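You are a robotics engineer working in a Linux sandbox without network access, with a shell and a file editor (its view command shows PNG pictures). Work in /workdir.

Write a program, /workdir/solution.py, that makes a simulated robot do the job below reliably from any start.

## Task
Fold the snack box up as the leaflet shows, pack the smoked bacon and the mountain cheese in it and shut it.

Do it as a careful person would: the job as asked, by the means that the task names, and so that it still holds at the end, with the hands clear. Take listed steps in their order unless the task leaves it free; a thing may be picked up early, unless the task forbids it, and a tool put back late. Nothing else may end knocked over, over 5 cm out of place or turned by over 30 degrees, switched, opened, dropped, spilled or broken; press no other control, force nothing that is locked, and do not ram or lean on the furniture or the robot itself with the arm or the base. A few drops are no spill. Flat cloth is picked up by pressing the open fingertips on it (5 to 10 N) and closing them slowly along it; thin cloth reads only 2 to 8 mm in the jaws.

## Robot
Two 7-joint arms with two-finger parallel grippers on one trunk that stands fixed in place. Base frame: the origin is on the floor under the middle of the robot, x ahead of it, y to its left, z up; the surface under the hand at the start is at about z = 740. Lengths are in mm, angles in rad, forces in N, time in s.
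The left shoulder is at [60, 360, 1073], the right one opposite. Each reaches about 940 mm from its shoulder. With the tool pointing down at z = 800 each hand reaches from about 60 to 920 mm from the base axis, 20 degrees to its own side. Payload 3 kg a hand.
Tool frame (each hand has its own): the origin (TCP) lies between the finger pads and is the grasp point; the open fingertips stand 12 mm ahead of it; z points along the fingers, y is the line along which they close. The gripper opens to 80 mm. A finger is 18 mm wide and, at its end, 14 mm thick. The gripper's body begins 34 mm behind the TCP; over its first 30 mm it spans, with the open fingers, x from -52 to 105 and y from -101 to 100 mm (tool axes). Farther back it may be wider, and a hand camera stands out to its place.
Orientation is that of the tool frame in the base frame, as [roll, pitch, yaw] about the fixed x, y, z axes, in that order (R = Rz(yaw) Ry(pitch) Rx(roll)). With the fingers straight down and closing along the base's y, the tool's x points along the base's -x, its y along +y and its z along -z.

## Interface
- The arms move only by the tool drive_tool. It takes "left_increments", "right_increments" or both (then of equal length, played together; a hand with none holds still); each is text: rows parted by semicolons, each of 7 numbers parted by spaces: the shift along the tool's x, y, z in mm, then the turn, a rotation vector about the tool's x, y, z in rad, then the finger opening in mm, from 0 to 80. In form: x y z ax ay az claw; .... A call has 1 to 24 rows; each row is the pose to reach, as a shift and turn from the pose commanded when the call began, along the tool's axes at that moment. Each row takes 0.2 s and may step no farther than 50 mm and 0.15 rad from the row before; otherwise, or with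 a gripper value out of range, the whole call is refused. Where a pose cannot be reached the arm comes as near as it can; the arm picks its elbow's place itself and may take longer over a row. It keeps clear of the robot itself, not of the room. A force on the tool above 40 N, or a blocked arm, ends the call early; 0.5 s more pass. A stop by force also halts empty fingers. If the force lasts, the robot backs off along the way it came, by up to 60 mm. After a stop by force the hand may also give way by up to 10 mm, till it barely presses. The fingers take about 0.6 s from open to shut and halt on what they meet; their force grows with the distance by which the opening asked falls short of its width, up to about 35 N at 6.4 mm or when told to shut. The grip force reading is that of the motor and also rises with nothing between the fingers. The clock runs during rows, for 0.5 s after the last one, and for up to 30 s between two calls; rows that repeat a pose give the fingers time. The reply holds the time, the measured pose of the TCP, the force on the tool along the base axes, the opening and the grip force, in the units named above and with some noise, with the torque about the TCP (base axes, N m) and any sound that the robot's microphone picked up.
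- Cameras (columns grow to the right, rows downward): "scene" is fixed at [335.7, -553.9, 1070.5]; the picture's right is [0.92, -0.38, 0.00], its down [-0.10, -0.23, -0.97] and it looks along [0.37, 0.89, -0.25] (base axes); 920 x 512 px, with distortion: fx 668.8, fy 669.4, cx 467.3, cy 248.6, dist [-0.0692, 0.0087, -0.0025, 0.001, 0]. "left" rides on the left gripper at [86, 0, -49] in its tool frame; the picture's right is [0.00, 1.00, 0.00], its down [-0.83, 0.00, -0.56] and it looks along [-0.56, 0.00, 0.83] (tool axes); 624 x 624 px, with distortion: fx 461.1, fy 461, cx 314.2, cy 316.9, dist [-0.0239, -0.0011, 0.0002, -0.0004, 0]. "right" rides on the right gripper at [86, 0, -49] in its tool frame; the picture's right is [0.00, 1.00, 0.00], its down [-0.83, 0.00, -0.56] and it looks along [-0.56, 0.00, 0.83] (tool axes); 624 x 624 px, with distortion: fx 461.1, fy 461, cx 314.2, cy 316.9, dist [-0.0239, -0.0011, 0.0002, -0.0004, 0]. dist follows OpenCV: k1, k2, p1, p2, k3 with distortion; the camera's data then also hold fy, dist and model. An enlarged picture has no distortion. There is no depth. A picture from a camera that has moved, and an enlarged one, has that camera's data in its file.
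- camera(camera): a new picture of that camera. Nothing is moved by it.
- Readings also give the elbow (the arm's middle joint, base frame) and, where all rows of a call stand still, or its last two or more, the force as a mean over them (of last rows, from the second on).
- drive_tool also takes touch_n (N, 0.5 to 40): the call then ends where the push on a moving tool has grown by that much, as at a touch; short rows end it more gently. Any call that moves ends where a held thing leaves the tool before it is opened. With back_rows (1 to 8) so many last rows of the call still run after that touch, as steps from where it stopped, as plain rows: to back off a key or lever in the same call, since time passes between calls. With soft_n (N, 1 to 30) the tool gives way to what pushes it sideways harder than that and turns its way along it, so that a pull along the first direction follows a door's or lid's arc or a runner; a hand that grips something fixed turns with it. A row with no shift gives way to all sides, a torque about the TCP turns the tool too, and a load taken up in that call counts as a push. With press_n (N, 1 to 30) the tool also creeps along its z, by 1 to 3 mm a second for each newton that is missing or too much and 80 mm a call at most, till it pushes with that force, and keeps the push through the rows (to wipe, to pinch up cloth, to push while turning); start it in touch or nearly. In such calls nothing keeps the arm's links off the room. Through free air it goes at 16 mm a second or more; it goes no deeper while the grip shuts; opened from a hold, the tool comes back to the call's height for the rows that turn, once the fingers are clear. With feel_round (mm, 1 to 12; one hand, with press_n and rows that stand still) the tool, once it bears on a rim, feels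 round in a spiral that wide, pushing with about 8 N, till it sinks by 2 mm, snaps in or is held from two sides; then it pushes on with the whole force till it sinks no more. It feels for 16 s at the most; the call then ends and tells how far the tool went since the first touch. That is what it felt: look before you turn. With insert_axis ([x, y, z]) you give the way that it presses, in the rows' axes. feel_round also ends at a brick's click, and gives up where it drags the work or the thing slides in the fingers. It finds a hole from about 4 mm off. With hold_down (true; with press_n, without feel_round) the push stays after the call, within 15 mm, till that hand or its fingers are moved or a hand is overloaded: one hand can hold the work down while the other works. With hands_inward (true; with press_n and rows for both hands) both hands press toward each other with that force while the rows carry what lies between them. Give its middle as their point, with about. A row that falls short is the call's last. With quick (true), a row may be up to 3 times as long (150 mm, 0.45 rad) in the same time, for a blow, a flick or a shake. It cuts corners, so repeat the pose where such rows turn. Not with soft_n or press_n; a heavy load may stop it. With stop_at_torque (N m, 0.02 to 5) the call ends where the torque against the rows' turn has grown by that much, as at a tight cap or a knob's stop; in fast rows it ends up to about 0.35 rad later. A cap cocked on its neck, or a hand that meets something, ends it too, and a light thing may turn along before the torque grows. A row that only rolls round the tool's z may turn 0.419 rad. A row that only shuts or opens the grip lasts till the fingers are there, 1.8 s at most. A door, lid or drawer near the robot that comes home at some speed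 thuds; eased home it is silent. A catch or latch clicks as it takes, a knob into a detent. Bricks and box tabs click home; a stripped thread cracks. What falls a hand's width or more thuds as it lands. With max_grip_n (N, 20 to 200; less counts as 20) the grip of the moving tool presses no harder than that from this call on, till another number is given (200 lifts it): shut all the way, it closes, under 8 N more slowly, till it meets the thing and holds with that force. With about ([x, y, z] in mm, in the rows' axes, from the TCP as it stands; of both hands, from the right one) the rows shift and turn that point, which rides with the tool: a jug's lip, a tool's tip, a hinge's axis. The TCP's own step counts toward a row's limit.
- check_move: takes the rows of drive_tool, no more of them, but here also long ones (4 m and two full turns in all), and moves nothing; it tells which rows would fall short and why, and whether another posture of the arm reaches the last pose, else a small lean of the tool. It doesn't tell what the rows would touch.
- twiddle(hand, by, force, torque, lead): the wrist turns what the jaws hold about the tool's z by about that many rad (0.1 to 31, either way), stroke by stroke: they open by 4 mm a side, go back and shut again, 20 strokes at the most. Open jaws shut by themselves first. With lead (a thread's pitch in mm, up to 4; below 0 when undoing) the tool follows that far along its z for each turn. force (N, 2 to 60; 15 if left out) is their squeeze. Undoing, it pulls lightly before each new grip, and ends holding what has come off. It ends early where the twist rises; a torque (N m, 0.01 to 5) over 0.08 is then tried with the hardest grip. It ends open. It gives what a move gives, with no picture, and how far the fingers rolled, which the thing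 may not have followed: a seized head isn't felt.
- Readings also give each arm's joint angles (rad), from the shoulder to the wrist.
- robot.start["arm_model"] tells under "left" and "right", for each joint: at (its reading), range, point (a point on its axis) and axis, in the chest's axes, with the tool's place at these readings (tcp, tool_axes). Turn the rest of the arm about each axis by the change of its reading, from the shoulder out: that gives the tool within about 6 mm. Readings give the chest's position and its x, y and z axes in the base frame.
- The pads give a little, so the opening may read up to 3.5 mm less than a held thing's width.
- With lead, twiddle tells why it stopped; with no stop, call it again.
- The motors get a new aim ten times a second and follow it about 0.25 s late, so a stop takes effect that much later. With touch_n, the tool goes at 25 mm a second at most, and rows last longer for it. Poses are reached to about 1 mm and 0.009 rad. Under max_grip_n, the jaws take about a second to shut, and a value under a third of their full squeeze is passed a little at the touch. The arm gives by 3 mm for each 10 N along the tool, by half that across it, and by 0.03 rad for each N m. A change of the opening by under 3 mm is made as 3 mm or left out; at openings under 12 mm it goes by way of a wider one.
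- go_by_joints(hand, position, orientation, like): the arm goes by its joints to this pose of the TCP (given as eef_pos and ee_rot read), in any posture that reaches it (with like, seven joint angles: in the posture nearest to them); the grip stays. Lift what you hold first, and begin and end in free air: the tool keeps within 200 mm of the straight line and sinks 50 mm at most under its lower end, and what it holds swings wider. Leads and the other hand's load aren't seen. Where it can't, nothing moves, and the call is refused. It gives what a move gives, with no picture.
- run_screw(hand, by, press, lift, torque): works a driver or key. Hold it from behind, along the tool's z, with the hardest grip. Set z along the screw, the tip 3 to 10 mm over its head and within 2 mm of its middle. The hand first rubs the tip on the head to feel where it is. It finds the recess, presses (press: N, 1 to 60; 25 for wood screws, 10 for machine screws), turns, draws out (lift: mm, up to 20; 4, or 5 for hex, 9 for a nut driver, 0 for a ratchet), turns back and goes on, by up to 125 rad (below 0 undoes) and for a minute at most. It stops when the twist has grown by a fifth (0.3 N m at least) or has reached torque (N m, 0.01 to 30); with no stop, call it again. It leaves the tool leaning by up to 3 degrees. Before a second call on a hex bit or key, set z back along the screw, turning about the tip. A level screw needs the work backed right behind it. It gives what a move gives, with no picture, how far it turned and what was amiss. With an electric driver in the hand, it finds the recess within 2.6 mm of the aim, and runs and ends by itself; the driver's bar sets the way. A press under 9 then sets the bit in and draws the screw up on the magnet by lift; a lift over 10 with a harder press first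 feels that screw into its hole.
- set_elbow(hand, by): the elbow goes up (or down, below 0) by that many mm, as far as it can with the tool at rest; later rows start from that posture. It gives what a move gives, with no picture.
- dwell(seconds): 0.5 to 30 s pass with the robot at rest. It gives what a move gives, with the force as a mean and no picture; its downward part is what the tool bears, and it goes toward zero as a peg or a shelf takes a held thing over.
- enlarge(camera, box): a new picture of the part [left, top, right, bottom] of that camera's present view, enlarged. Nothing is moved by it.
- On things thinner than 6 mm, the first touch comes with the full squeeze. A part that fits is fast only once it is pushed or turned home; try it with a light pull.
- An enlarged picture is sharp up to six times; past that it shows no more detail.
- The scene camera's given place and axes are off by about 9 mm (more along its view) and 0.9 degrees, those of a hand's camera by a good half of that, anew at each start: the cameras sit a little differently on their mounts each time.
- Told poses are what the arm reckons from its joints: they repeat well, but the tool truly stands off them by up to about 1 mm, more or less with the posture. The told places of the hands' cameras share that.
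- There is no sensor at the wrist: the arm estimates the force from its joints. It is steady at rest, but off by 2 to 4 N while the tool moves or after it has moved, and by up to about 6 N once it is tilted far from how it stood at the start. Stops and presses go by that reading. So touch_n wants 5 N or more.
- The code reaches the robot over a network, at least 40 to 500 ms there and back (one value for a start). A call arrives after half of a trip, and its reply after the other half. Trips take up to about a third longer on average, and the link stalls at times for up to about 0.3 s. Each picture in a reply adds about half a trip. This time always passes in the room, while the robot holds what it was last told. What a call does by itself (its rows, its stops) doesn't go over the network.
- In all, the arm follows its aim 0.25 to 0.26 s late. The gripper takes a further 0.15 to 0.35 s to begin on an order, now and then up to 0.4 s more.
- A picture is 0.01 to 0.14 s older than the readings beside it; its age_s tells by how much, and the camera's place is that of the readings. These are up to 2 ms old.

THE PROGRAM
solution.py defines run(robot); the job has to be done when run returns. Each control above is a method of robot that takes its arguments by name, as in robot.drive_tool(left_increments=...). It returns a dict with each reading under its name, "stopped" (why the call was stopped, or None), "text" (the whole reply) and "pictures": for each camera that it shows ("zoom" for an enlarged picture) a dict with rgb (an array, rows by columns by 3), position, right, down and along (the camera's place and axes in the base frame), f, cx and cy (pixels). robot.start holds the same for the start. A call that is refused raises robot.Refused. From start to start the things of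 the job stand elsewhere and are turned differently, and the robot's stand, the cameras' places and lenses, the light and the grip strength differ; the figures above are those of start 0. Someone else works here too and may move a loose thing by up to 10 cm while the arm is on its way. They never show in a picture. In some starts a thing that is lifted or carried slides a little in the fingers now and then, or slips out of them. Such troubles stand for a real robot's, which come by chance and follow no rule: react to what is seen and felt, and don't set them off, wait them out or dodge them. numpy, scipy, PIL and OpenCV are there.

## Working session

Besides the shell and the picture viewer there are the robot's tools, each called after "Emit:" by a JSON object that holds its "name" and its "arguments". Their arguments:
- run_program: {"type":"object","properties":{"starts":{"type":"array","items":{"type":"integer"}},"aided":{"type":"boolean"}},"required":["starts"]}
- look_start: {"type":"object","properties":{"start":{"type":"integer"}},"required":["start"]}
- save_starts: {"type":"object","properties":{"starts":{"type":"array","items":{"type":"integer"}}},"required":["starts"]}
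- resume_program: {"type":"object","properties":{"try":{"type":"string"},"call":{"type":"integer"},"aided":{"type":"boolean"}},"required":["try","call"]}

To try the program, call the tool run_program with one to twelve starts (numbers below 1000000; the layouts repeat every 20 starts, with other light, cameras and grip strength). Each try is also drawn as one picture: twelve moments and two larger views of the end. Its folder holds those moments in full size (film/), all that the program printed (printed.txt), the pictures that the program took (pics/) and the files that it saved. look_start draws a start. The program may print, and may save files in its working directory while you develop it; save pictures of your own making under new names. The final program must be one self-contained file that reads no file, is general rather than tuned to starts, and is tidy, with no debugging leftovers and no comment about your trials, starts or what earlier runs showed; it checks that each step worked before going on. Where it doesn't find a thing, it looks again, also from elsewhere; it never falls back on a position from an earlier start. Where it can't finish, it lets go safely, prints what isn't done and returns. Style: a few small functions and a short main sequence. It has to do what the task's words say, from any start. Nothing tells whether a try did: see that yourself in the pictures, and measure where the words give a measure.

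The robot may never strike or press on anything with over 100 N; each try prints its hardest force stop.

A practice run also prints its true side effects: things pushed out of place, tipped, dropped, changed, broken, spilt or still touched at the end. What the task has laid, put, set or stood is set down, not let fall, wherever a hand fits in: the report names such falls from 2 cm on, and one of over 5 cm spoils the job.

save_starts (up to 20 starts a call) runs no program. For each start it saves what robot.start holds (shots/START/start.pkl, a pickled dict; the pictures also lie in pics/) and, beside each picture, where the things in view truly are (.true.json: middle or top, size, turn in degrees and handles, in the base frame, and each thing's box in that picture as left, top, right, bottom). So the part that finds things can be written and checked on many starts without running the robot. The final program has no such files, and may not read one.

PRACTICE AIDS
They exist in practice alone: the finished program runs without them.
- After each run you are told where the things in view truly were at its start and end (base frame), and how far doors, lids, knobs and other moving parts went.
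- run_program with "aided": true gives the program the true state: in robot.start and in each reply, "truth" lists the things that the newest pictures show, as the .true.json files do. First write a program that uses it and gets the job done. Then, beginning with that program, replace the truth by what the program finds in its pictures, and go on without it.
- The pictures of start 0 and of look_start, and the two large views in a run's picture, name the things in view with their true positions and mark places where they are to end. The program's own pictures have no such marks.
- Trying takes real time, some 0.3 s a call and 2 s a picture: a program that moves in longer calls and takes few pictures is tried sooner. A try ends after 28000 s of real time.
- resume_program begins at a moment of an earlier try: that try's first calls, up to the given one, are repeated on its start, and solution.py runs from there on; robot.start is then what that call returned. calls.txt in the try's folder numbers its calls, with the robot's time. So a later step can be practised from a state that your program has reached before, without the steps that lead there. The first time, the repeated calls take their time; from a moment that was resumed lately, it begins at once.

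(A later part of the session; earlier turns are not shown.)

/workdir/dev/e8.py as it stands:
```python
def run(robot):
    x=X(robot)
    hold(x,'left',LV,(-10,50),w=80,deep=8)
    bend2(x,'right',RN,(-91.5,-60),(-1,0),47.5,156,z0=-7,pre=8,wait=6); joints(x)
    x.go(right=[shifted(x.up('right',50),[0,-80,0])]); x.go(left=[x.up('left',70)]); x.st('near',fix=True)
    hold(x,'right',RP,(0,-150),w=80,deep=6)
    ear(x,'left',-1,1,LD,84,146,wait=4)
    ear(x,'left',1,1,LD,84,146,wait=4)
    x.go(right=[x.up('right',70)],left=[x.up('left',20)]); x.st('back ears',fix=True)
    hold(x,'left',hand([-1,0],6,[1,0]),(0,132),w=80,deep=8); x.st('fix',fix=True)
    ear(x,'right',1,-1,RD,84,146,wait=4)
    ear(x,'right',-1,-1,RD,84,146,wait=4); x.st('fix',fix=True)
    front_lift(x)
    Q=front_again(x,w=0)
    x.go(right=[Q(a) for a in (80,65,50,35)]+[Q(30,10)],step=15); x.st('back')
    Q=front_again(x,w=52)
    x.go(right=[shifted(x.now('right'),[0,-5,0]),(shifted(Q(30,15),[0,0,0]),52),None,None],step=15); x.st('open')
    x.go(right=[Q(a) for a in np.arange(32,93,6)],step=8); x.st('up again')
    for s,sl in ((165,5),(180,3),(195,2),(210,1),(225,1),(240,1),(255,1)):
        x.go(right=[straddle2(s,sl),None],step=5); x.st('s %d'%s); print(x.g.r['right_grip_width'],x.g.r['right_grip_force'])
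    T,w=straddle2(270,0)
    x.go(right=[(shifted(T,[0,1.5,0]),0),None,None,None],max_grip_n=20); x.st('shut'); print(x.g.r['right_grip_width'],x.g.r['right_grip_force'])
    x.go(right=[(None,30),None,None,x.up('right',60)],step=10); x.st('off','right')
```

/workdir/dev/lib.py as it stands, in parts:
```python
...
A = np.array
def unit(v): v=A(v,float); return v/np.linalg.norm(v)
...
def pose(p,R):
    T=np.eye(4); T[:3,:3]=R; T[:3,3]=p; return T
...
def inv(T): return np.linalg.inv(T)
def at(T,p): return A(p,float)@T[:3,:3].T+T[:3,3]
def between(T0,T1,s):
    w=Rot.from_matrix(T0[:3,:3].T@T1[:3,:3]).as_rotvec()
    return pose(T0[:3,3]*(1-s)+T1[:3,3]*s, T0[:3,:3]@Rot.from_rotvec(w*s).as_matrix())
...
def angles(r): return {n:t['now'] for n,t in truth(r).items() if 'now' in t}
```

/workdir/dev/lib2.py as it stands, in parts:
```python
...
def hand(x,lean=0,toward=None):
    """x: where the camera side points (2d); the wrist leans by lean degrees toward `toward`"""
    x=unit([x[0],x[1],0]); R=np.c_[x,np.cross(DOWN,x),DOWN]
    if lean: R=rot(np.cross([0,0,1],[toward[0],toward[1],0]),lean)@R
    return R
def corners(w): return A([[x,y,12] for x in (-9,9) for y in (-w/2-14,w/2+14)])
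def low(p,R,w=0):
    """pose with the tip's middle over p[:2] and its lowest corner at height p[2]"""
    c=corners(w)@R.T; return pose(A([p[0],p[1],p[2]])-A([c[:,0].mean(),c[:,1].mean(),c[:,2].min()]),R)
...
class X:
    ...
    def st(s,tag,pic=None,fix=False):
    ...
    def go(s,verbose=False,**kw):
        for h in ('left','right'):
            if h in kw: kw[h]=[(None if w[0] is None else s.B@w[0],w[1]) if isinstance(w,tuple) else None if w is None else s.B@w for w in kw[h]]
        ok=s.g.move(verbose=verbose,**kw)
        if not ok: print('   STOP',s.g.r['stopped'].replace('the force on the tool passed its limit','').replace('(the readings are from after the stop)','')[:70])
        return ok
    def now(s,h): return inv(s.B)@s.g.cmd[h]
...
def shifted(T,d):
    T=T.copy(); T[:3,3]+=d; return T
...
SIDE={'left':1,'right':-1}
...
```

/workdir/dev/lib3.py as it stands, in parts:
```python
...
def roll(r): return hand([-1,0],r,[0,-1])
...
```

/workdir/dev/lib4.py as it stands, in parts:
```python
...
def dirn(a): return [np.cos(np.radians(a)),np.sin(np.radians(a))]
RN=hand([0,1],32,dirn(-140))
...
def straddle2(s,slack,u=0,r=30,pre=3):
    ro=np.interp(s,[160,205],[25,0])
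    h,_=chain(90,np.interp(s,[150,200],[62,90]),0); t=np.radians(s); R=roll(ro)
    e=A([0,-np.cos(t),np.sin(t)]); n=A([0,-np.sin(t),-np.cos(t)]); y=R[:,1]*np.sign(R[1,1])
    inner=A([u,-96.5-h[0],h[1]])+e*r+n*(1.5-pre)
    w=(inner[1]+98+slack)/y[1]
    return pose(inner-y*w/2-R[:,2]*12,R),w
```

```bash
cd /workdir; cut -c1-200 runs/034_start6/printed.txt | head -30;  cut -c1-110 runs/034_start6/calls.txt | head -28 | tail -28 | paste - - - -
```

```text
   50 start rbe=-4 rfe=-4 rs=84 [578.6 117.2] 2.0 tilt 0 [ 1.5 -0.1 -0.8] [1.8 1.4 2.4]
   56 hold rbe=-4 rfe=-4 rs=84 [578.8 116.8] 2.0 tilt 0 [-4.4  1.  18.2] [ 1.4 -0.1  2.6]
   62 pushed rbe=-4 rfe=-4 rs=84 [581.9 117.4] 3.0 tilt 0 [ 1.3  0.  15.5] [-7.8 -1.5  3. ]
   68 lifted ls=81 rbe=-4 rfe=-4 rs=84 [582.8 117.2] 3.0 tilt 0 [ 2.7 -0.1 15.5] [-7.1  0.1  4.4]
   71 top lbe=-17 lfe=-17 ls=143 rbe=-4 rfe=-4 rs=84 [582.8 117.2] 3.0 tilt 0 [ 3.2  0.1 15.4] [-6.4  0.5 19.2]
   78 held lbe=-28 lfe=-28 ls=147 rbe=-4 rfe=-4 rs=84 [582.8 117.2] 3.0 tilt 0 [ 3.3  0.  15.1] [-4.   1.5 16.9]
   80 rest lbe=-13 lfe=-13 ls=86 rbe=-4 rfe=-4 rs=84 [582.8 117.2] 3.0 tilt 0 [ 2.4  0.4 16.1] [1.5 0.3 0.9]
   q [0.25, 0.62, 0.1, 2.07, 0.01, 0.61, 0.37] [0.61, 0.67, 0.3, 2.29, 0.53, -0.42, 1.77] [301.1, 290.0, 1283.1] [258.0, -191.9, 1271.0]
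   84 near lbe=-13 lfe=-13 ls=86 rbe=-4 rfe=-4 rs=84 [582.2 117.4] 3.0 tilt 0 [ 1.1 -1.6 -2.4] [1.2 0.6 1.8]
   88 hold lbe=-13 lfe=-13 ls=86 rbe=-4 rfe=-4 rs=84 [582.4 117.4] 3.0 tilt 0 [ 1.6 -1.5 -0.7] [-5.7  0.  18.6]
   93 ear 90 lbe=83 lfe=-13 ls=92 rbe=-4 rfe=-4 rs=84 [591.6 113.6] 1.0 tilt 0 [-0.8  1.7 -0.4] [ 1.9 -2.2 17. ]
   96 ear top lbe=160 lfe=-13 ls=80 rbe=-4 rfe=-4 rs=84 [593.2 112.7] 0.0 tilt 0 [ 1.3  1.2 -1.1] [ 2.  -3.4 17.6]
  100 held lbe=159 lfe=-13 ls=80 rbe=-4 rfe=-4 rs=84 [592.9 112.7] 1.0 tilt 0 [ 1.3  1.1 -1.1] [ 1.9 -3.3 17.4]
  103 ear rest lbe=93 lfe=-13 ls=78 rbe=-4 rfe=-4 rs=84 [592.8 112.7] 1.0 tilt 0 [ 1.1 -1.4 -2.2] [ 2.1 -3.2 16.8]
  109 ear 90 lbe=93 lfe=-13 ls=78 rbe=-2 rfe=-5 rs=84 [592.6 113.5] 0.0 tilt 0 [ 0.5 -0.7 -0.7] [ 1.8 -2.  17.7]
  111 ear top lbe=93 lfe=-13 ls=78 rbe=-2 rfe=-5 rs=84 [592.6 113.5] 0.0 tilt 0 [ 0.3  0.  -0.4] [ 1.7 -2.4 17.7]
  116 held lbe=93 lfe=-13 ls=78 rbe=-2 rfe=-5 rs=84 [592.5 113.5] 0.0 tilt 0 [ 0.3  0.  -0.3] [ 1.8 -2.3 17.7]
  118 ear rest lbe=93 lfe=-13 ls=78 rbe=-2 rfe=-5 rs=84 [592.5 113.5] 0.0 tilt 0 [ 0.7 -1.2 -1.1] [ 1.9 -2.4 17.3]
  120 back ears lbe=93 lfe=-13 ls=78 rbe=-2 rfe=-5 rs=84 [591.8 113.6] 0.0 tilt 0 [ 0.3 -1.  -1.2] [1.3 0.7 1.4]
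  123 hold lbe=93 lfe=-13 rbe=-2 rfe=-5 rs=84 [592.1 113.4] 0.0 tilt 0 [-6.8  0.7 18. ] [0.8 0.3 0.5]
  123 fix lbe=93 lfe=-13 rbe=-2 rfe=-5 rs=84 [592.1 113.4] 0.0 tilt 0 [-6.8  0.7 18. ] [0.8 0.3 0.5]
   STOP stopped in row 10 (right hand):  at 40 N ; the commanded pose is now t
  130 ear 90 lbe=93 ls=78 rbe=-4 rfe=9 rs=93 [575.9 123.4] -6.0 tilt 0 [-0.6 -0.3  2.7] [-1.1  0.1  3.5]
  133 ear top lbe=93 ls=78 rbe=-4 rfe=7 rs=87 [561.1 157.8] -7.0 tilt 0 [ 0.3 -0.7  0.5] [0.7 0.6 2.3]
  138 held lbe=93 ls=78 rbe=-4 rfe=7 rs=87 [561.1 157.8] -7.0 tilt 0 [ 0.3 -0.8  0.6] [0.5 0.4 2.4]
  141 ear rest lbe=93 ls=78 rbe=-4 rfe=7 rs=84 [559.  157.8] -8.0 tilt 0 [ 0.2 -0.5  0.8] [-0.4  0.6  2.2]
  146 ear 90 lbe=93 lfe=-13 ls=78 rbe=-4 rfe=7 rs=84 [559.7 157.9] -8.0 tilt 0 [ 0.1 -0.7  0.4] [1.4 1.5 0. ]
  149 ear top lbe=93 lfe=-13 ls=78 rbe=-4 rfe=7 rs=84 [559.7 157.9] -8.0 tilt 0 [ 0.4 -0.5 -0.1] [-0.1 -0.1  3.1]
  154 held lbe=93 lfe=-13 ls=78 rbe=-4 rfe=7 rs=84 [559.7 157.9] -8.0 tilt 0 [ 0.4 -0.5  0. ] [-0.2 -0.1  3. ]
  156 ear rest lbe=93 lfe=-13 ls=78 rbe=-4 rfe=7 rs=84 [560.  157.9] -8.0 tilt 0 [ 1.2 -0.3 -1.6] [0.7 1.1 1.5]
1 3.9 s drive_tool	2 5.7 s drive_tool	3 10.4 s drive_tool	4 12.1 s drive_tool
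5 13.6 s drive_tool	6 17.1 s drive_tool	7 19.0 s drive_tool	8 20.7 s drive_tool
9 22.7 s drive_tool	10 25.0 s drive_tool	11 27.4 s drive_tool	12 30.3 s drive_tool
13 35.6 s drive_tool	14 38.9 s drive_tool	15 45.9 s dwell	16 48.5 s drive_tool
17 50.4 s drive_tool	18 54.3 s drive_tool	19 56.3 s drive_tool	20 59.3 s drive_tool
21 62.2 s drive_tool	22 67.5 s drive_tool	23 70.8 s drive_tool	24 77.8 s dwell
25 80.3 s drive_tool	26 82.5 s drive_tool	27 83.9 s drive_tool	28 86.2 s drive_tool
```

View /workdir/runs/034_start6/film.png

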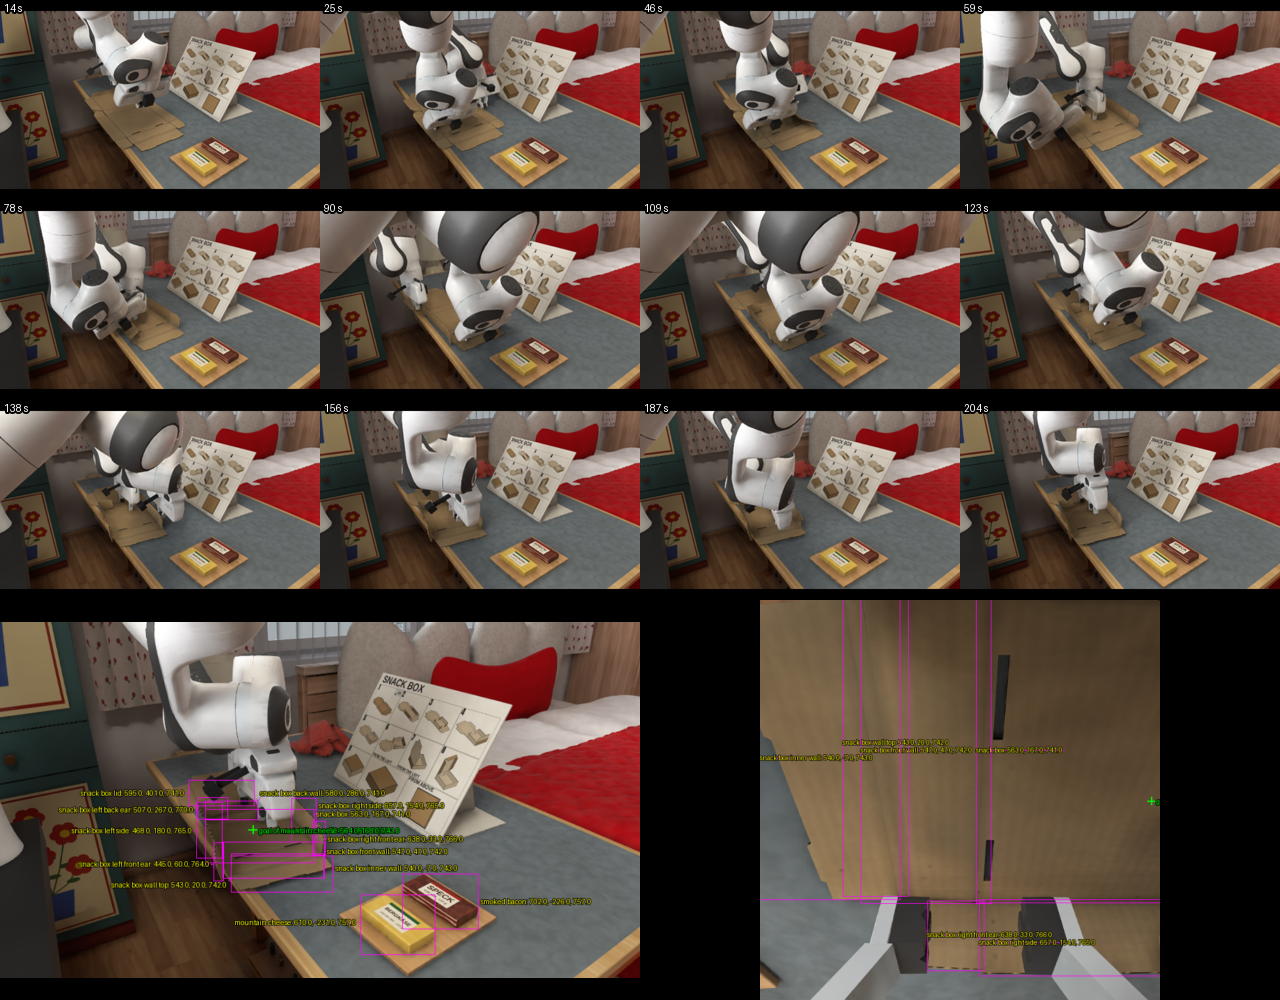

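```bash
cd /workdir; cat >> dev/lib4.py <<'E'
def hop(x,h,T,w,z=75):
    N=x.now(h); lowest=lambda P,w:(at(P,corners(w))[:,2]).min()
    up=max(0,z-lowest(N,x.g.grip[h])); dn=max(0,z-lowest(T,w))
    return [shifted(N,[0,0,up]),None,(shifted(T,[0,0,dn]),w),None,None,between(shifted(T,[0,0,dn]),T,.5),T]
def hold(x,h,R,p,w=80,deep=8):
    H=lambda z: low([p[0],p[1],z],R,w)
    d=at(inv(x.B),[60,360*SIDE[h],740])-[p[0],p[1],0]; d=unit(d)
    x.go(**{h:hop(x,h,H(12),w)})
    x.go(**{h:[H(4),shifted(H(3-deep),.35*deep*d)]},step=4); x.st('hold',fix=True)
def ear(x,h,su,sv,R,side,top=145,z=27,wait=0):
    hinge=A([su*(91.5+(z+5)/np.tan(np.radians(side))),sv*93.1,z]); c=corners(0)@R.T
    def P(a,off=0):
        t=np.radians(a); e=A([-su*np.sin(t),sv*np.cos(t),0]); n=A([su*np.cos(t),sv*np.sin(t),0]); m=c.mean(0)
        p=hinge+36*e+n*(1.5+off+((m-c)@n).max())
        return pose(p-A([m[0],m[1],c[:,2].min()]),R)
    x.go(**{h:hop(x,h,P(0,22),0)})
    x.go(**{h:[P(a) for a in np.arange(0,91,10)]},step=8); x.st('ear 90')
    x.go(**{h:[P(a) for a in list(np.arange(100,top,10))+[top,top]]}); x.st('ear top')
    if wait: x.g.r=x.robot.dwell(seconds=wait)
    x.go(**{h:[P(a) for a in np.arange(top,top-80,-15)]+[None,shifted(P(top-75),[0,0,50])]}); x.st('ear rest',fix=True)
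E
python - <<'E'
s=open('dev/e8.py').read().split('\n')
s=[l for i,l in enumerate(s) if i not in (2,3,4)]
open('dev/e9.py','w').write('\n'.join(s).replace('146,wait','143,wait'))
E
head -8 dev/e9.py; cat dev/lib.py dev/lib2.py dev/lib3.py dev/lib4.py dev/e9.py > solution.py
```

```text
def run(robot):
    x=X(robot)
    hold(x,'right',RP,(0,-150),w=80,deep=6)
    ear(x,'left',-1,1,LD,84,143,wait=4)
    ear(x,'left',1,1,LD,84,143,wait=4)
    x.go(right=[x.up('right',70)],left=[x.up('left',20)]); x.st('back ears',fix=True)
    hold(x,'left',hand([-1,0],6,[1,0]),(0,132),w=80,deep=8); x.st('fix',fix=True)
    ear(x,'right',1,-1,RD,84,143,wait=4)
```

Emit:
{"name": "resume_program", "arguments": {"try": "034_start6", "call": 27, "aided": true}}

```text
start 6: the program ran to its end; ended at 213 s after 45 calls; force stops 0; side effects: snack box is still touched; snack box lid is still touched; picture: runs/035_start6/film.png
truly, at the start (base frame, mm): snack box middle [680.0, 127.0, 741.0], turned 0.0 degrees; smoked bacon middle [702.0, -226.0, 757.0], turned -87.0 degrees; snack box inside top [680.0, 129.0, 743.0], turned 0.0 degrees; mountain cheese middle [610.0, -231.0, 757.0], turned -87.0 degrees; snack box left back ear middle [564.0, 247.0, 741.0], turned to 0.0 degrees (shut 90.0, open 0.0); snack box left side middle [565.0, 127.0, 741.0], turned to 0.0 degrees (shut 90.0, open 0.0); snack box back wall middle [680.0, 248.0, 741.0], turned to -0.0 degrees (shut 90.0, open 0.0); snack box left lid wing middle [573.0, 366.0, 741.0], turned to 0.0 degrees (shut 90.0, open 0.0); picnic board middle [656.0, -228.0, 744.0], turned -87.0 degrees; snack box lid middle [679.0, 364.0, 741.0], turned to 0.0 degrees (shut 90.0, open 0.0); snack box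 left front ear middle [566.0, 4.0, 741.0], turned to -0.0 degrees (shut 90.0, open 0.0); snack box inner wall middle [682.0, -48.0, 741.0], turned to 0.0 degrees (shut 90.0, open 0.0); snack box right back ear middle [795.0, 248.0, 741.0], turned to 0.0 degrees (shut 90.0, open 0.0); snack box front wall middle [681.0, 7.0, 741.0], turned to -0.0 degrees (shut 90.0, open 0.0); snack box wall top middle [681.0, -21.0, 741.0], turned to -0.0 degrees (shut 90.0, open 0.0); snack box right side middle [796.0, 128.0, 741.0], turned to 0.0 degrees (shut 90.0, open 0.0)
truly, at the end (base frame, mm): snack box middle [585.0, 114.0, 741.0], turned 2.0 degrees; smoked bacon middle [702.0, -226.0, 757.0], turned -87.0 degrees; snack box inside top [585.0, 115.0, 743.0], turned 2.0 degrees; mountain cheese middle [610.0, -231.0, 757.0], turned -87.0 degrees; snack box back wall middle [580.0, 234.0, 741.0], turned to -0.0 degrees (shut 90.0, open 0.0); snack box inner wall middle [588.0, 8.0, 800.0], turned to 41.8 degrees (shut 90.0, open 0.0); snack box wall top middle [589.0, -12.0, 783.0], turned to 49.7 degrees (shut 90.0, open 0.0); snack box front wall middle [589.0, 2.0, 760.0], turned to 51.5 degrees (shut 90.0, open 0.0); snack box right back ear middle [648.0, 210.0, 768.0], turned to 89.1 degrees (shut 90.0, open 0.0); snack box left back ear middle [515.0, 205.0, 767.0], turned to 89.6 degrees (shut 90.0, open 0.0); snack box left front ear middle [524.0, 16.0, 767.0], turned to 84.7 degrees (shut 90.0, open 0.0); snack box right front ear middle [653.0, 19.0, 768.0], turned to 82.6 degrees (shut 90.0, open 0.0); snack box lid middle [576.0, 350.0, 741.0], turned to 0.0 degrees (shut 90.0, open 0.0); snack box left side middle [492.0, 110.0, 766.0], turned to 86.7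 degrees (shut 90.0, open 0.0); snack box right side middle [679.0, 117.0, 766.0], turned to 84.0 degrees (shut 90.0, open 0.0); snack box left lid wing middle [470.0, 349.0, 742.0], turned to 0.0 degrees (shut 90.0, open 0.0)
truly, parts that move: snack box left back ear turns from 90 (shut) to 0 (open) degrees: 0 at the start, -27.9 to 153.6 on the way, 89.6 at the end; snack box left side turns from 90 (shut) to 0 (open) degrees: 0 at the start, 0 to 146.7 on the way, 86.7 at the end; snack box back wall turns from 90 (shut) to 0 (open) degrees: -0 at the start, -1.3 to -0 on the way, -0 at the end; snack box left lid wing turns from 90 (shut) to 0 (open) degrees: 0 at the start, 0 to 0 on the way, 0 at the end; snack box lid turns from 90 (shut) to 0 (open) degrees: 0 at the start, 0 to 1 on the way, 0 at the end; snack box left front ear turns from 90 (shut) to 0 (open) degrees: -0 at the start, -27.9 to 145.5 on the way, 84.7 at the end; snack box inner wall turns from 90 (shut) to 0 (open) degrees: 0 at the start, -0.1 to 73.4 on the way, 41.8 at the end; snack box right back ear turns from 90 (shut) to 0 (open) degrees: 0 at the start, 0 to 89.1 on the way, 89.1 at the end
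4 ls=86 rfe=82 rs=80 [584.6 112.2] 2.0 tilt 0 [ 0.3 -0.1 14.9] [0.4 0.1 1.2]
  163 ear rest lbe=90 lfe=85 ls=82 rfe=82 rs=80 [584.6 112.2] 2.0 tilt 0 [ 0.5  0.4 14.6] [ 0.6  0.4 -0.3]
  163 fix lbe=90 lfe=85 ls=82 rfe=82 rs=80 [584.6 112.2] 2.0 tilt 0 [ 0.5  0.4 14.6] [ 0.6  0.4 -0.3]
  168 pushed lbe=90 lfe=85 ls=82 rfe=82 rs=80 [584.6 112.8] 2.0 tilt 0 [ 1.8  0.3 14.2] [ -1.4 -10.3   4.9]
  171 first fw=19 iw=14 lbe=90 lfe=85 ls=82 rfe=82 rs=80 wt=19 [584.4 114.2] 2.0 tilt 0 [ 1.2  2.1 14.8] [ 0.1 -5.1  1.5]
  174 again fw=3 lbe=90 lfe=85 ls=82 rfe=82 rs=80 wt=4 [584.4 114.2] 2.0 tilt 0 [ 0.9  2.  14.8] [0.7 1.1 2.4]
  178 a 30 fw=22 iw=14 lbe=90 lfe=85 ls=82 rfe=82 rs=80 wt=33 [584.6 114.5] 2.0 tilt 0 [ 0.7  2.8 15. ] [ 1.6 -4.1  3.2]
  181 a 60 fw=52 iw=12 lbe=90 lfe=85 ls=82 rfe=82 rs=80 wt=51 [584.6 114.5] 2.0 tilt 0 [ 1.1  2.1 14.5] [ 1.7 -2.3  5.2]
  184 a 92 fw=83 iw=11 lbe=90 lfe=92 ls=82 rfe=94 rs=80 wt=62 [584.6 114.5] 2.0 tilt 0 [ 1.6  1.7 14. ] [-0.1 -1.   8.9]
  187 back fw=40 lbe=90 lfe=85 ls=82 rfe=82 rs=80 wt=30 [584.6 114.5] 2.0 tilt 0 [ 1.7  2.3 14. ] [2.4 1.7 2.6]
  188 open fw=40 lbe=90 lfe=85 ls=82 rfe=82 rs=80 wt=30 [584.6 114.5] 2.0 tilt 0 [ 0.8  2.8 15.2] [1.  0.6 2.6]
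  194 up again fw=92 iw=12 lbe=90 lfe=101 ls=82 rfe=99 rs=81 wt=50 [584.6 114.5] 2.0 tilt 0 [ 1.2  2.2 14.6] [ 0.4 -3.6  3.7]
  196 s 165 fw=92 iw=23 lbe=90 lfe=101 ls=82 rfe=100 rs=82 wt=52 [584.6 114.6] 2.0 tilt 0 [ 1.5  2.3 14.4] [ 1.6 -6.6  8.2]
45.4 0.1
  198 s 180 fw=91 iw=38 lbe=90 lfe=100 ls=84 rfe=99 rs=84 wt=54 [584.6 114.6] 2.0 tilt 0 [ 1.2  2.5 14.6] [1.6 1.  8.2]
42.5 0.2
  200 s 195 fw=91 iw=52 lbe=90 lfe=95 ls=85 rfe=95 rs=85 wt=58 [584.6 114.6] 2.0 tilt 0 [ 1.2  2.2 14.7] [1.3 0.7 7.6]
39.6 0.1
  202 s 210 fw=89 iw=55 lbe=90 lfe=92 ls=87 rfe=92 rs=87 wt=70 [584.6 114.5] 2.0 tilt 0 [ 0.8  2.3 15.1] [1.4 1.9 7.3]
34.7 1.0
  203 s 225 fw=88 iw=58 lbe=90 lfe=91 ls=88 rfe=90 rs=88 wt=80 [584.6 114.5] 2.0 tilt 0 [ 1.2  2.1 14.6] [1.6 0.4 6. ]
29.9 0.9
  204 s 240 fw=89 iw=61 lbe=90 lfe=90 ls=89 rfe=90 rs=89 wt=92 [584.6 114.5] 2.0 tilt 0 [ 1.2  2.2 14.6] [ 2.8 -1.   7. ]
22.3 1.6
  206 s 255 fw=89 iw=71 lbe=90 lfe=90 ls=89 rfe=90 rs=89 wt=90 [584.6 114.4] 2.0 tilt 0 [ 1.4  2.1 14.3] [-0.1  1.   7.5]
18.4 13.3
  208 shut fw=89 iw=73 lbe=90 lfe=90 ls=89 rfe=90 rs=89 wt=89 [584.6 114.4] 2.0 tilt 0 [ 1.6  1.8 14.2] [-0.7  2.9  9. ]
17.7 21.2
  212 off fw=52 iw=42 lbe=90 lfe=85 ls=87 rfe=83 rs=84 wt=50 [584.6 113.6] 2.0 tilt 0 [ 1.4  1.  14.1] [-0.7  1.   1.8]
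```

```bash
cd /workdir; cut -c1-150 runs/035_start6/printed.txt | head -22
```

```text
   84 start lbe=-13 lfe=-13 ls=86 rfe=-4 rs=84 [582.2 117.4] 3.0 tilt 0 [ 1.1 -1.6 -2.4] [1.2 0.6 1.8]
   88 hold lbe=-13 lfe=-13 ls=86 rfe=-4 rs=84 [582.2 117.4] 3.0 tilt 0 [ 0.9 -1.1 -1.2] [ 2.2  2.7 14.5]
   95 ear 90 lbe=82 lfe=-13 ls=92 rfe=-4 rs=84 [590.3 112.6] 0.0 tilt 0 [ 0.1  1.1 -0.4] [ 1.9 -4.3 14.9]
   97 ear top lbe=154 lfe=-13 ls=82 rfe=-4 rs=84 [591.4 112. ] 0.0 tilt 0 [ 0.4 -0.8 -2. ] [ 4.4 -3.6 13.6]
  105 ear rest lbe=90 lfe=-13 ls=79 rfe=-4 rs=84 [591.2 112.2] 0.0 tilt 0 [-0.1 -0.2 -0.5] [ 4.3 -3.3 13.1]
  112 ear 90 lbe=90 lfe=-13 ls=79 rfe=-4 rs=92 [584.4 112.8] 2.0 tilt 0 [ 4.1  4.6 -0.9] [-1.6 -3.7 15.7]
  114 ear top lbe=90 lfe=-13 ls=79 rfe=-4 rs=79 [584.1 112.2] 2.0 tilt 0 [0.1 0.5 0.1] [-2.9 -4.6 16.4]
  122 ear rest lbe=90 lfe=-13 ls=79 rfe=-4 rs=78 [584.4 112.2] 2.0 tilt 0 [ 1.9 -0.3 -2.6] [-2.2 -4.  15.3]
  123 back ears lbe=90 lfe=-13 ls=79 rfe=-4 rs=78 [584.1 112.2] 2.0 tilt 0 [ 0.9 -0.8 -0.7] [-0.2 -0.2  3.2]
  128 hold lbe=90 lfe=-13 ls=79 rfe=-4 rs=78 [584.1 112.2] 2.0 tilt 0 [-0.1  0.3 15.2] [0.4 1.1 3.5]
  128 fix lbe=90 lfe=-13 ls=79 rfe=-4 rs=78 [584.1 112.2] 2.0 tilt 0 [-0.1  0.3 15.2] [0.4 1.1 3.5]
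  136 ear 90 lbe=90 lfe=-13 ls=79 rfe=90 rs=92 [584.2 112.2] 2.0 tilt 0 [-0.1  0.1 15. ] [0.2 0.4 1.8]
  139 ear top lbe=90 lfe=-13 ls=79 rfe=142 rs=84 [584.2 112.2] 2.0 tilt 0 [-0.1  0.2 15.1] [ 1.5 -0.5  1.8]
  146 ear rest lbe=90 lfe=-13 ls=79 rfe=82 rs=80 [584.2 112.2] 2.0 tilt 0 [ 0.6  0.7 13.8] [ 1.7  1.4 -0.1]
  153 ear 90 lbe=90 lfe=90 ls=92 rfe=82 rs=80 [584.6 112.2] 2.0 tilt 0 [ 0.3 -0.3 14.9] [-1.   0.   2.7]
  155 ear top lbe=90 lfe=144 ls=86 rfe=82 rs=80 [584.6 112.2] 2.0 tilt 0 [ 0.3 -0.1 14.9] [0.4 0.1 1.2]
  163 ear rest lbe=90 lfe=85 ls=82 rfe=82 rs=80 [584.6 112.2] 2.0 tilt 0 [ 0.5  0.4 14.6] [ 0.6  0.4 -0.3]
  163 fix lbe=90 lfe=85 ls=82 rfe=82 rs=80 [584.6 112.2] 2.0 tilt 0 [ 0.5  0.4 14.6] [ 0.6  0.4 -0.3]
  168 pushed lbe=90 lfe=85 ls=82 rfe=82 rs=80 [584.6 112.8] 2.0 tilt 0 [ 1.8  0.3 14.2] [ -1.4 -10.3   4.9]
  171 first fw=19 iw=14 lbe=90 lfe=85 ls=82 rfe=82 rs=80 wt=19 [584.4 114.2] 2.0 tilt 0 [ 1.2  2.1 14.8] [ 0.1 -5.1  1.5]
  174 again fw=3 lbe=90 lfe=85 ls=82 rfe=82 rs=80 wt=4 [584.4 114.2] 2.0 tilt 0 [ 0.9  2.  14.8] [0.7 1.1 2.4]
  178 a 30 fw=22 iw=14 lbe=90 lfe=85 ls=82 rfe=82 rs=80 wt=33 [584.6 114.5] 2.0 tilt 0 [ 0.7  2.8 15. ] [ 1.6 -4.1  3.2]
```

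```bash
cd /workdir; tail -12 runs/035_start6/calls.txt | cut -c1-60
cat > dev/e10.py <<'E'
def run(robot):
    x=X(robot)
    def rep(t): x.st(t); print('     w',x.g.r['right_grip_width'],x.g.r['right_grip_force'], x.now('right')[:3,3])
    for s,sl in ((240,1),(250,1)):
        x.go(right=[straddle2(s,sl,r=40),None],step=5); rep('s %d'%s)
    T,w=straddle2(270,0,r=39); T=shifted(T,[0,1.5,0])
    x.go(right=[(T,0),None,None,None],max_grip_n=20); rep('shut20')
    x.go(right=[x.up('right',4),None,None],step=2); rep('up4')
    x.go(right=[None,None,None,None],max_grip_n=28); rep('shut28')
    x.go(right=[None,None,None,None],max_grip_n=200); rep('shut35')
    x.go(right=[x.up('right',-6),None,None],step=2); rep('down')
    x.go(right=[(None,30),None,None,x.up('right',60)],step=10); x.st('off','right')
E
cat dev/lib.py dev/lib2.py dev/lib3.py dev/lib4.py dev/e10.py > solution.py
```

```text
61 188.5 s drive_tool
62 194.0 s drive_tool
63 195.8 s drive_tool
64 197.8 s drive_tool
65 200.0 s drive_tool
66 201.5 s drive_tool
67 203.0 s drive_tool
68 204.5 s drive_tool
69 206.3 s drive_tool
70 208.1 s drive_tool
71 212.3 s drive_tool
72 212.7 s camera
```

Emit:
{"name": "resume_program", "arguments": {"try": "035_start6", "call": 67, "aided": true}}

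```text
start 6: the program ran to its end; ended at 220 s after 9 calls; force stops 0; side effects: snack box is still touched; snack box lid is still touched; picture: runs/036_start6/film.png
truly, at the start (base frame, mm): snack box middle [680.0, 127.0, 741.0], turned 0.0 degrees; smoked bacon middle [702.0, -226.0, 757.0], turned -87.0 degrees; snack box inside top [680.0, 129.0, 743.0], turned 0.0 degrees; mountain cheese middle [610.0, -231.0, 757.0], turned -87.0 degrees; snack box left back ear middle [564.0, 247.0, 741.0], turned to 0.0 degrees (shut 90.0, open 0.0); snack box left side middle [565.0, 127.0, 741.0], turned to 0.0 degrees (shut 90.0, open 0.0); snack box back wall middle [680.0, 248.0, 741.0], turned to -0.0 degrees (shut 90.0, open 0.0); snack box left lid wing middle [573.0, 366.0, 741.0], turned to 0.0 degrees (shut 90.0, open 0.0); picnic board middle [656.0, -228.0, 744.0], turned -87.0 degrees; snack box lid middle [679.0, 364.0, 741.0], turned to 0.0 degrees (shut 90.0, open 0.0); snack box left front ear middle [566.0, 4.0, 741.0], turned to -0.0 degrees (shut 90.0, open 0.0); snack box inner wall middle [682.0, -48.0, 741.0], turned to 0.0 degrees (shut 90.0, open 0.0); snack box right back ear middle [795.0, 248.0, 741.0], turned to 0.0 degrees (shut 90.0, open 0.0); snack box front wall middle [681.0, 7.0, 741.0], turned to -0.0 degrees (shut 90.0, open 0.0); snack box wall top middle [681.0, -21.0, 741.0], turned to -0.0 degrees (shut 90.0, open 0.0); snack box right side middle [796.0, 128.0, 741.0], turned to 0.0 degrees (shut 90.0, open 0.0)
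truly, at the end (base frame, mm): snack box middle [585.0, 113.0, 741.0], turned 2.0 degrees; smoked bacon middle [702.0, -226.0, 757.0], turned -87.0 degrees; snack box inside top [585.0, 114.0, 743.0], turned 2.0 degrees; mountain cheese middle [610.0, -231.0, 757.0], turned -87.0 degrees; snack box back wall middle [580.0, 233.0, 741.0], turned to -0.0 degrees (shut 90.0, open 0.0); snack box wall top middle [588.0, 19.0, 791.0], turned to 69.6 degrees (shut 90.0, open 0.0); snack box inner wall middle [588.0, 23.0, 768.0], turned to 108.6 degrees (shut 90.0, open 0.0); snack box front wall middle [589.0, 16.0, 766.0], turned to 89.8 degrees (shut 90.0, open 0.0); snack box right back ear middle [646.0, 209.0, 766.0], turned to 89.1 degrees (shut 90.0, open 0.0); snack box left back ear middle [516.0, 204.0, 766.0], turned to 89.6 degrees (shut 90.0, open 0.0); snack box lid middle [576.0, 349.0, 741.0], turned to 0.0 degrees (shut 90.0, open 0.0); snack box left side middle [493.0, 109.0, 766.0], turned to 88.4 degrees (shut 90.0, open 0.0); snack box right side middle [677.0, 116.0, 766.0], turned to 88.3 degrees (shut 90.0, open 0.0); snack box left lid wing middle [470.0, 348.0, 742.0], turned to 0.0 degrees (shut 90.0, open 0.0); snack box lid flap middle [572.0, 460.0, 742.0], turned to 0.0 degrees (shut 90.0, open 0.0); picnic board middle [656.0, -228.0, 744.0], turned -87.0 degrees
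truly, parts that move: snack box left back ear turns from 90 (shut) to 0 (open) degrees: 0 at the start, 0 to 89.6 on the way, 89.6 at the end; snack box left side turns from 90 (shut) to 0 (open) degrees: 0 at the start, 0 to 91.9 on the way, 88.4 at the end; snack box back wall turns from 90 (shut) to 0 (open) degrees: -0 at the start, -1.3 to 0.1 on the way, -0 at the end; snack box left lid wing turns from 90 (shut) to 0 (open) degrees: 0 at the start, 0 to 0 on the way, 0 at the end; snack box lid turns from 90 (shut) to 0 (open) degrees: 0 at the start, 0 to 0 on the way, 0 at the end; snack box left front ear turns from 90 (shut) to 0 (open) degrees: -0 at the start, -12.7 to 145.5 on the way, 89.6 at the end; snack box inner wall turns from 90 (shut) to 0 (open) degrees: 0 at the start, -0.1 to 108.7 on the way, 108.6 at the end; snack box right back ear turns from 90 (shut) to 0 (open) degrees: 0 at the start, 0 to 89.1 on the way, 89.1 at the end
  203 start fw=88 iw=58 lfe=91 ls=88 rfe=90 rs=88 wt=80 [584.6 114.4] 2.0 tilt 0 [ 1.2  2.1 14.6] [1.6 0.4 6. ]
  205 s 240 fw=88 iw=60 lfe=90 ls=90 rfe=90 rs=90 wt=94 [584.6 114.4] 2.0 tilt 0 [ 1.1  2.2 14.6] [1.  0.9 4.8]
     w 28.2 0.2 [  0.  -84.9  26.2]
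  206 s 250 fw=89 iw=66 lfe=90 ls=90 rfe=90 rs=90 wt=94 [584.6 114.4] 2.0 tilt 0 [ 1.4  1.9 14.6] [-0.1  1.6  5.7]
     w 23.8 7.2 [  0.  -88.2  23.5]
  208 shut20 fw=89 iw=78 lfe=90 ls=89 rfe=90 rs=89 wt=86 [584.4 112.6] 2.0 tilt 0 [ 0.8 -1.1 13.6] [-1.   4.8  6.2]
     w 20.6 18.1 [ -0.  -93.   22.6]
  210 up4 fw=90 iw=101 lfe=90 ls=88 rfe=90 rs=88 wt=72 [584.4 112.4] 2.0 tilt 0 [ 0.9 -1.7 13.3] [-1.1  1.2  4.4]
     w 13.9 19.9 [ -0.  -93.   26.6]
  212 shut28 fw=90 iw=108 lfe=90 ls=88 rfe=90 rs=88 wt=72 [584.6 112.6] 2.0 tilt 0 [ 0.7 -1.2 14. ] [-0.7 -3.2  2.7]
     w 9.2 26.0 [ -0.  -93.   26.6]
  214 shut35 fw=90 iw=108 lfe=90 ls=88 rfe=90 rs=88 wt=72 [584.6 112.6] 2.0 tilt 0 [ 1.1 -0.9 13.4] [-1.2 -3.8  3.1]
     w 9.2 44.2 [ -0.  -93.   26.6]
  216 down fw=90 iw=109 lfe=90 ls=88 rfe=90 rs=88 wt=72 [584.8 112.6] 2.0 tilt 0 [ 1.8 -0.8 12.8] [-5.9 -7.5 16. ]
     w 9.2 44.5 [ -0.  -93.   20.6]
  219 off fw=90 iw=109 lfe=90 ls=88 rfe=90 rs=88 wt=70 [584.8 112.6] 2.0 tilt 0 [ 1.  -0.7 13.7] [-0.3  1.4  0.7]
```

```bash
cd /workdir; cat > dev/e11.py <<'E'
def run(robot):
    x=X(robot)
    def rep(t): x.st(t); print('     ',{k:v for k,v in angles(x.g.r).items() if 'wall' in k}, x.now('right')[:3,3])
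    R=roll(0); P=lambda z: low([0,-92,z],R,0)
    x.go(right=[(P(70),0),None,None,P(58)],step=10); rep('over')
    for z in (52,49,46,43,40):
        x.go(right=[P(z),None],step=3); rep('z %d'%z)
    x.go(right=[P(75)],step=10); rep('off')
    x.go(right=[(low([20,-60,130],hand([-1,0],15,[0,-1]),0),80)],left=[x.up('left',60)]); x.st('look','right')
    print(x.g.r['text'])
E
cat dev/lib.py dev/lib2.py dev/lib3.py dev/lib4.py dev/e11.py > solution.py; tail -3 runs/036_start6/calls.txt | cut -c1-60
```

```text
74 215.6 s drive_tool
75 219.2 s drive_tool
76 219.6 s camera
```

Emit:
{"name": "resume_program", "arguments": {"try": "036_start6", "call": 75, "aided": true}}

```text
start 6: the program ran to its end; ended at 232 s after 9 calls; force stops 0; side effects: none; picture: runs/037_start6/film.png
truly, at the start (base frame, mm): snack box middle [680.0, 127.0, 741.0], turned 0.0 degrees; smoked bacon middle [702.0, -226.0, 757.0], turned -87.0 degrees; snack box inside top [680.0, 129.0, 743.0], turned 0.0 degrees; mountain cheese middle [610.0, -231.0, 757.0], turned -87.0 degrees; snack box left back ear middle [564.0, 247.0, 741.0], turned to 0.0 degrees (shut 90.0, open 0.0); snack box left side middle [565.0, 127.0, 741.0], turned to 0.0 degrees (shut 90.0, open 0.0); snack box back wall middle [680.0, 248.0, 741.0], turned to -0.0 degrees (shut 90.0, open 0.0); snack box left lid wing middle [573.0, 366.0, 741.0], turned to 0.0 degrees (shut 90.0, open 0.0); picnic board middle [656.0, -228.0, 744.0], turned -87.0 degrees; snack box lid middle [679.0, 364.0, 741.0], turned to 0.0 degrees (shut 90.0, open 0.0); snack box left front ear middle [566.0, 4.0, 741.0], turned to -0.0 degrees (shut 90.0, open 0.0); snack box inner wall middle [682.0, -48.0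, 741.0], turned to 0.0 degrees (shut 90.0, open 0.0); snack box right back ear middle [795.0, 248.0, 741.0], turned to 0.0 degrees (shut 90.0, open 0.0); snack box front wall middle [681.0, 7.0, 741.0], turned to -0.0 degrees (shut 90.0, open 0.0); snack box wall top middle [681.0, -21.0, 741.0], turned to -0.0 degrees (shut 90.0, open 0.0); snack box right side middle [796.0, 128.0, 741.0], turned to 0.0 degrees (shut 90.0, open 0.0)
truly, at the end (base frame, mm): snack box middle [584.0, 113.0, 742.0], turned 2.0 degrees; smoked bacon middle [702.0, -226.0, 757.0], turned -87.0 degrees; snack box inside top [584.0, 115.0, 743.0], turned 2.0 degrees; mountain cheese middle [610.0, -231.0, 757.0], turned -87.0 degrees; snack box back wall middle [580.0, 234.0, 741.0], turned to -0.0 degrees (shut 90.0, open 0.0); snack box left back ear middle [515.0, 204.0, 767.0], turned to 89.6 degrees (shut 90.0, open 0.0); snack box right back ear middle [648.0, 209.0, 768.0], turned to 89.1 degrees (shut 90.0, open 0.0); snack box inner wall middle [588.0, 11.0, 792.0], turned to 63.8 degrees (shut 90.0, open 0.0); snack box wall top middle [589.0, -13.0, 783.0], turned to 49.8 degrees (shut 90.0, open 0.0); snack box lid middle [575.0, 349.0, 741.0], turned to 0.0 degrees (shut 90.0, open 0.0); snack box front wall middle [589.0, 1.0, 761.0], turned to 51.8 degrees (shut 90.0, open 0.0); snack box left front ear middle [524.0, 15.0, 767.0], turned to 84.8 degrees (shut 90.0, open 0.0); snack box right side middle [678.0, 117.0, 766.0], turned to 84.6 degrees (shut 90.0, open 0.0); snack box left lid wing middle [470.0, 348.0, 742.0], turned to 0.0 degrees (shut 90.0, open 0.0); snack box right lid wing middle [681.0, 356.0, 742.0], turned to 0.1 degrees (shut 90.0, open 0.0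); snack box left side middle [492.0, 109.0, 766.0], turned to 86.8 degrees (shut 90.0, open 0.0)
truly, parts that move: snack box left back ear turns from 90 (shut) to 0 (open) degrees: 0 at the start, 0 to 89.6 on the way, 89.6 at the end; snack box left side turns from 90 (shut) to 0 (open) degrees: 0 at the start, 0 to 89.7 on the way, 86.8 at the end; snack box back wall turns from 90 (shut) to 0 (open) degrees: -0 at the start, -0 to 0.1 on the way, -0 at the end; snack box left lid wing turns from 90 (shut) to 0 (open) degrees: 0 at the start, 0 to 0 on the way, 0 at the end; snack box lid turns from 90 (shut) to 0 (open) degrees: 0 at the start, 0 to 0 on the way, 0 at the end; snack box left front ear turns from 90 (shut) to 0 (open) degrees: -0 at the start, -0 to 84.8 on the way, 84.8 at the end; snack box inner wall turns from 90 (shut) to 0 (open) degrees: 0 at the start, 0 to 109.2 on the way, 63.8 at the end; snack box right back ear turns from 90 (shut) to 0 (open) degrees: 0 at the start, 0 to 89.1 on the way, 89.1 at the end
  219 start fw=90 iw=109 lbe=90 ls=88 rbe=89 rs=88 wt=70 [584.8 112.6] 2.0 tilt 0 [ 1.  -0.7 13.7] [-0.3  1.4  0.7]
  221 over fw=90 iw=109 lbe=90 ls=88 rbe=89 rs=88 wt=70 [584.8 112.6] 2.0 tilt 0 [ 0.9 -1.1 13.8] [0.5 0.7 2.4]
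      {'back wall': -0.0, 'wall top': 69.6, 'inner wall': 108.6, 'front wall': 89.8} [  0. -92.  70.]
  223 z 52 fw=90 iw=108 lbe=90 ls=88 rbe=89 rs=88 wt=70 [584.8 112.6] 2.0 tilt 0 [ 1.1 -0.9 13.6] [-1.5 -1.8  5.5]
      {'wall top': 69.7, 'back wall': -0.0, 'inner wall': 108.5, 'front wall': 89.8} [  0. -92.  64.]
  224 z 49 fw=90 iw=108 lbe=90 ls=88 rbe=89 rs=88 wt=70 [584.8 112.6] 2.0 tilt 0 [ 1.4 -0.9 13.2] [-2.7 -2.5 11.3]
      {'wall top': 69.7, 'back wall': -0.0, 'inner wall': 108.4, 'front wall': 89.8} [  0. -92.  61.]
  225 z 46 fw=90 iw=108 lbe=90 ls=88 rbe=89 rs=88 wt=70 [584.8 112.6] 2.0 tilt 0 [ 1.9 -0.8 12.7] [-5.  -4.4 17.6]
      {'wall top': 69.7, 'back wall': -0.0, 'inner wall': 108.4, 'front wall': 89.9} [  0. -92.  58.]
  227 z 43 fw=90 iw=109 lbe=90 ls=88 rbe=89 rs=88 wt=69 [585.  112.6] 2.0 tilt 0 [ 1.7 -0.6 13.2] [-8.9 -5.7 23.6]
      {'wall top': 68.8, 'back wall': -0.0, 'inner wall': 109.2, 'front wall': 90.5} [  0. -92.  55.]
  228 z 40 fw=91 iw=109 lbe=90 ls=88 rbe=89 rs=88 wt=69 [585.  112.6] 2.0 tilt 0 [ 2.6 -0.6 12. ] [-10.8  -7.9  30.1]
      {'wall top': 68.8, 'back wall': -0.0, 'inner wall': 109.2, 'front wall': 90.6} [  0. -92.  52.]
  230 off fw=90 iw=108 lbe=90 ls=88 rbe=89 rs=88 wt=70 [585.  112.6] 2.0 tilt 0 [ 1.1 -0.5 13.6] [0.7 0.7 2.6]
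      {'back wall': -0.0, 'wall top': 69.7, 'inner wall': 108.3, 'front wall': 89.7} [  0. -92.  87.]
  231 look fw=52 iw=64 lbe=90 ls=87 rbe=89 rs=85 wt=50 [584.4 112.6] 2.0 tilt 0 [-0.1 -1.7 -1.3] [1.7 0.4 2.7]
taken
```

```bash
cd /workdir; cat > dev/e11.py <<'E'
def run(robot):
    x=X(robot); Bi=inv(x.B)
    x.go(right=[x.up('right',30),(low([0,-115,75],hand([0,1],15,[0,-1]),0),80),None,None]); x.st('look','right')
    for n,t in x.T.items():
        if 'pivot' in t: print(n,at(Bi,t['pivot']),at(Bi,t['centre']),t.get('size'),t['now'],[k for k in t if k not in('name','pivot','centre','size','now')])
    c=x.g.r['pictures']['right']
    for u in (-50,50):
        d=at(x.B,[u,-90,8])-A(c['position']); k=d@A(c['along']); px=c['cx']+c['f']*(d@A(c['right']))/k; py=c['cy']+c['f']*(d@A(c['down']))/k
        robot.enlarge(camera='right',box=[int(px-80),int(py-80),int(px+80),int(py+80)])
E
cat dev/lib.py dev/lib2.py dev/lib3.py dev/lib4.py dev/e11.py > solution.py
```

```text
(no output)
```

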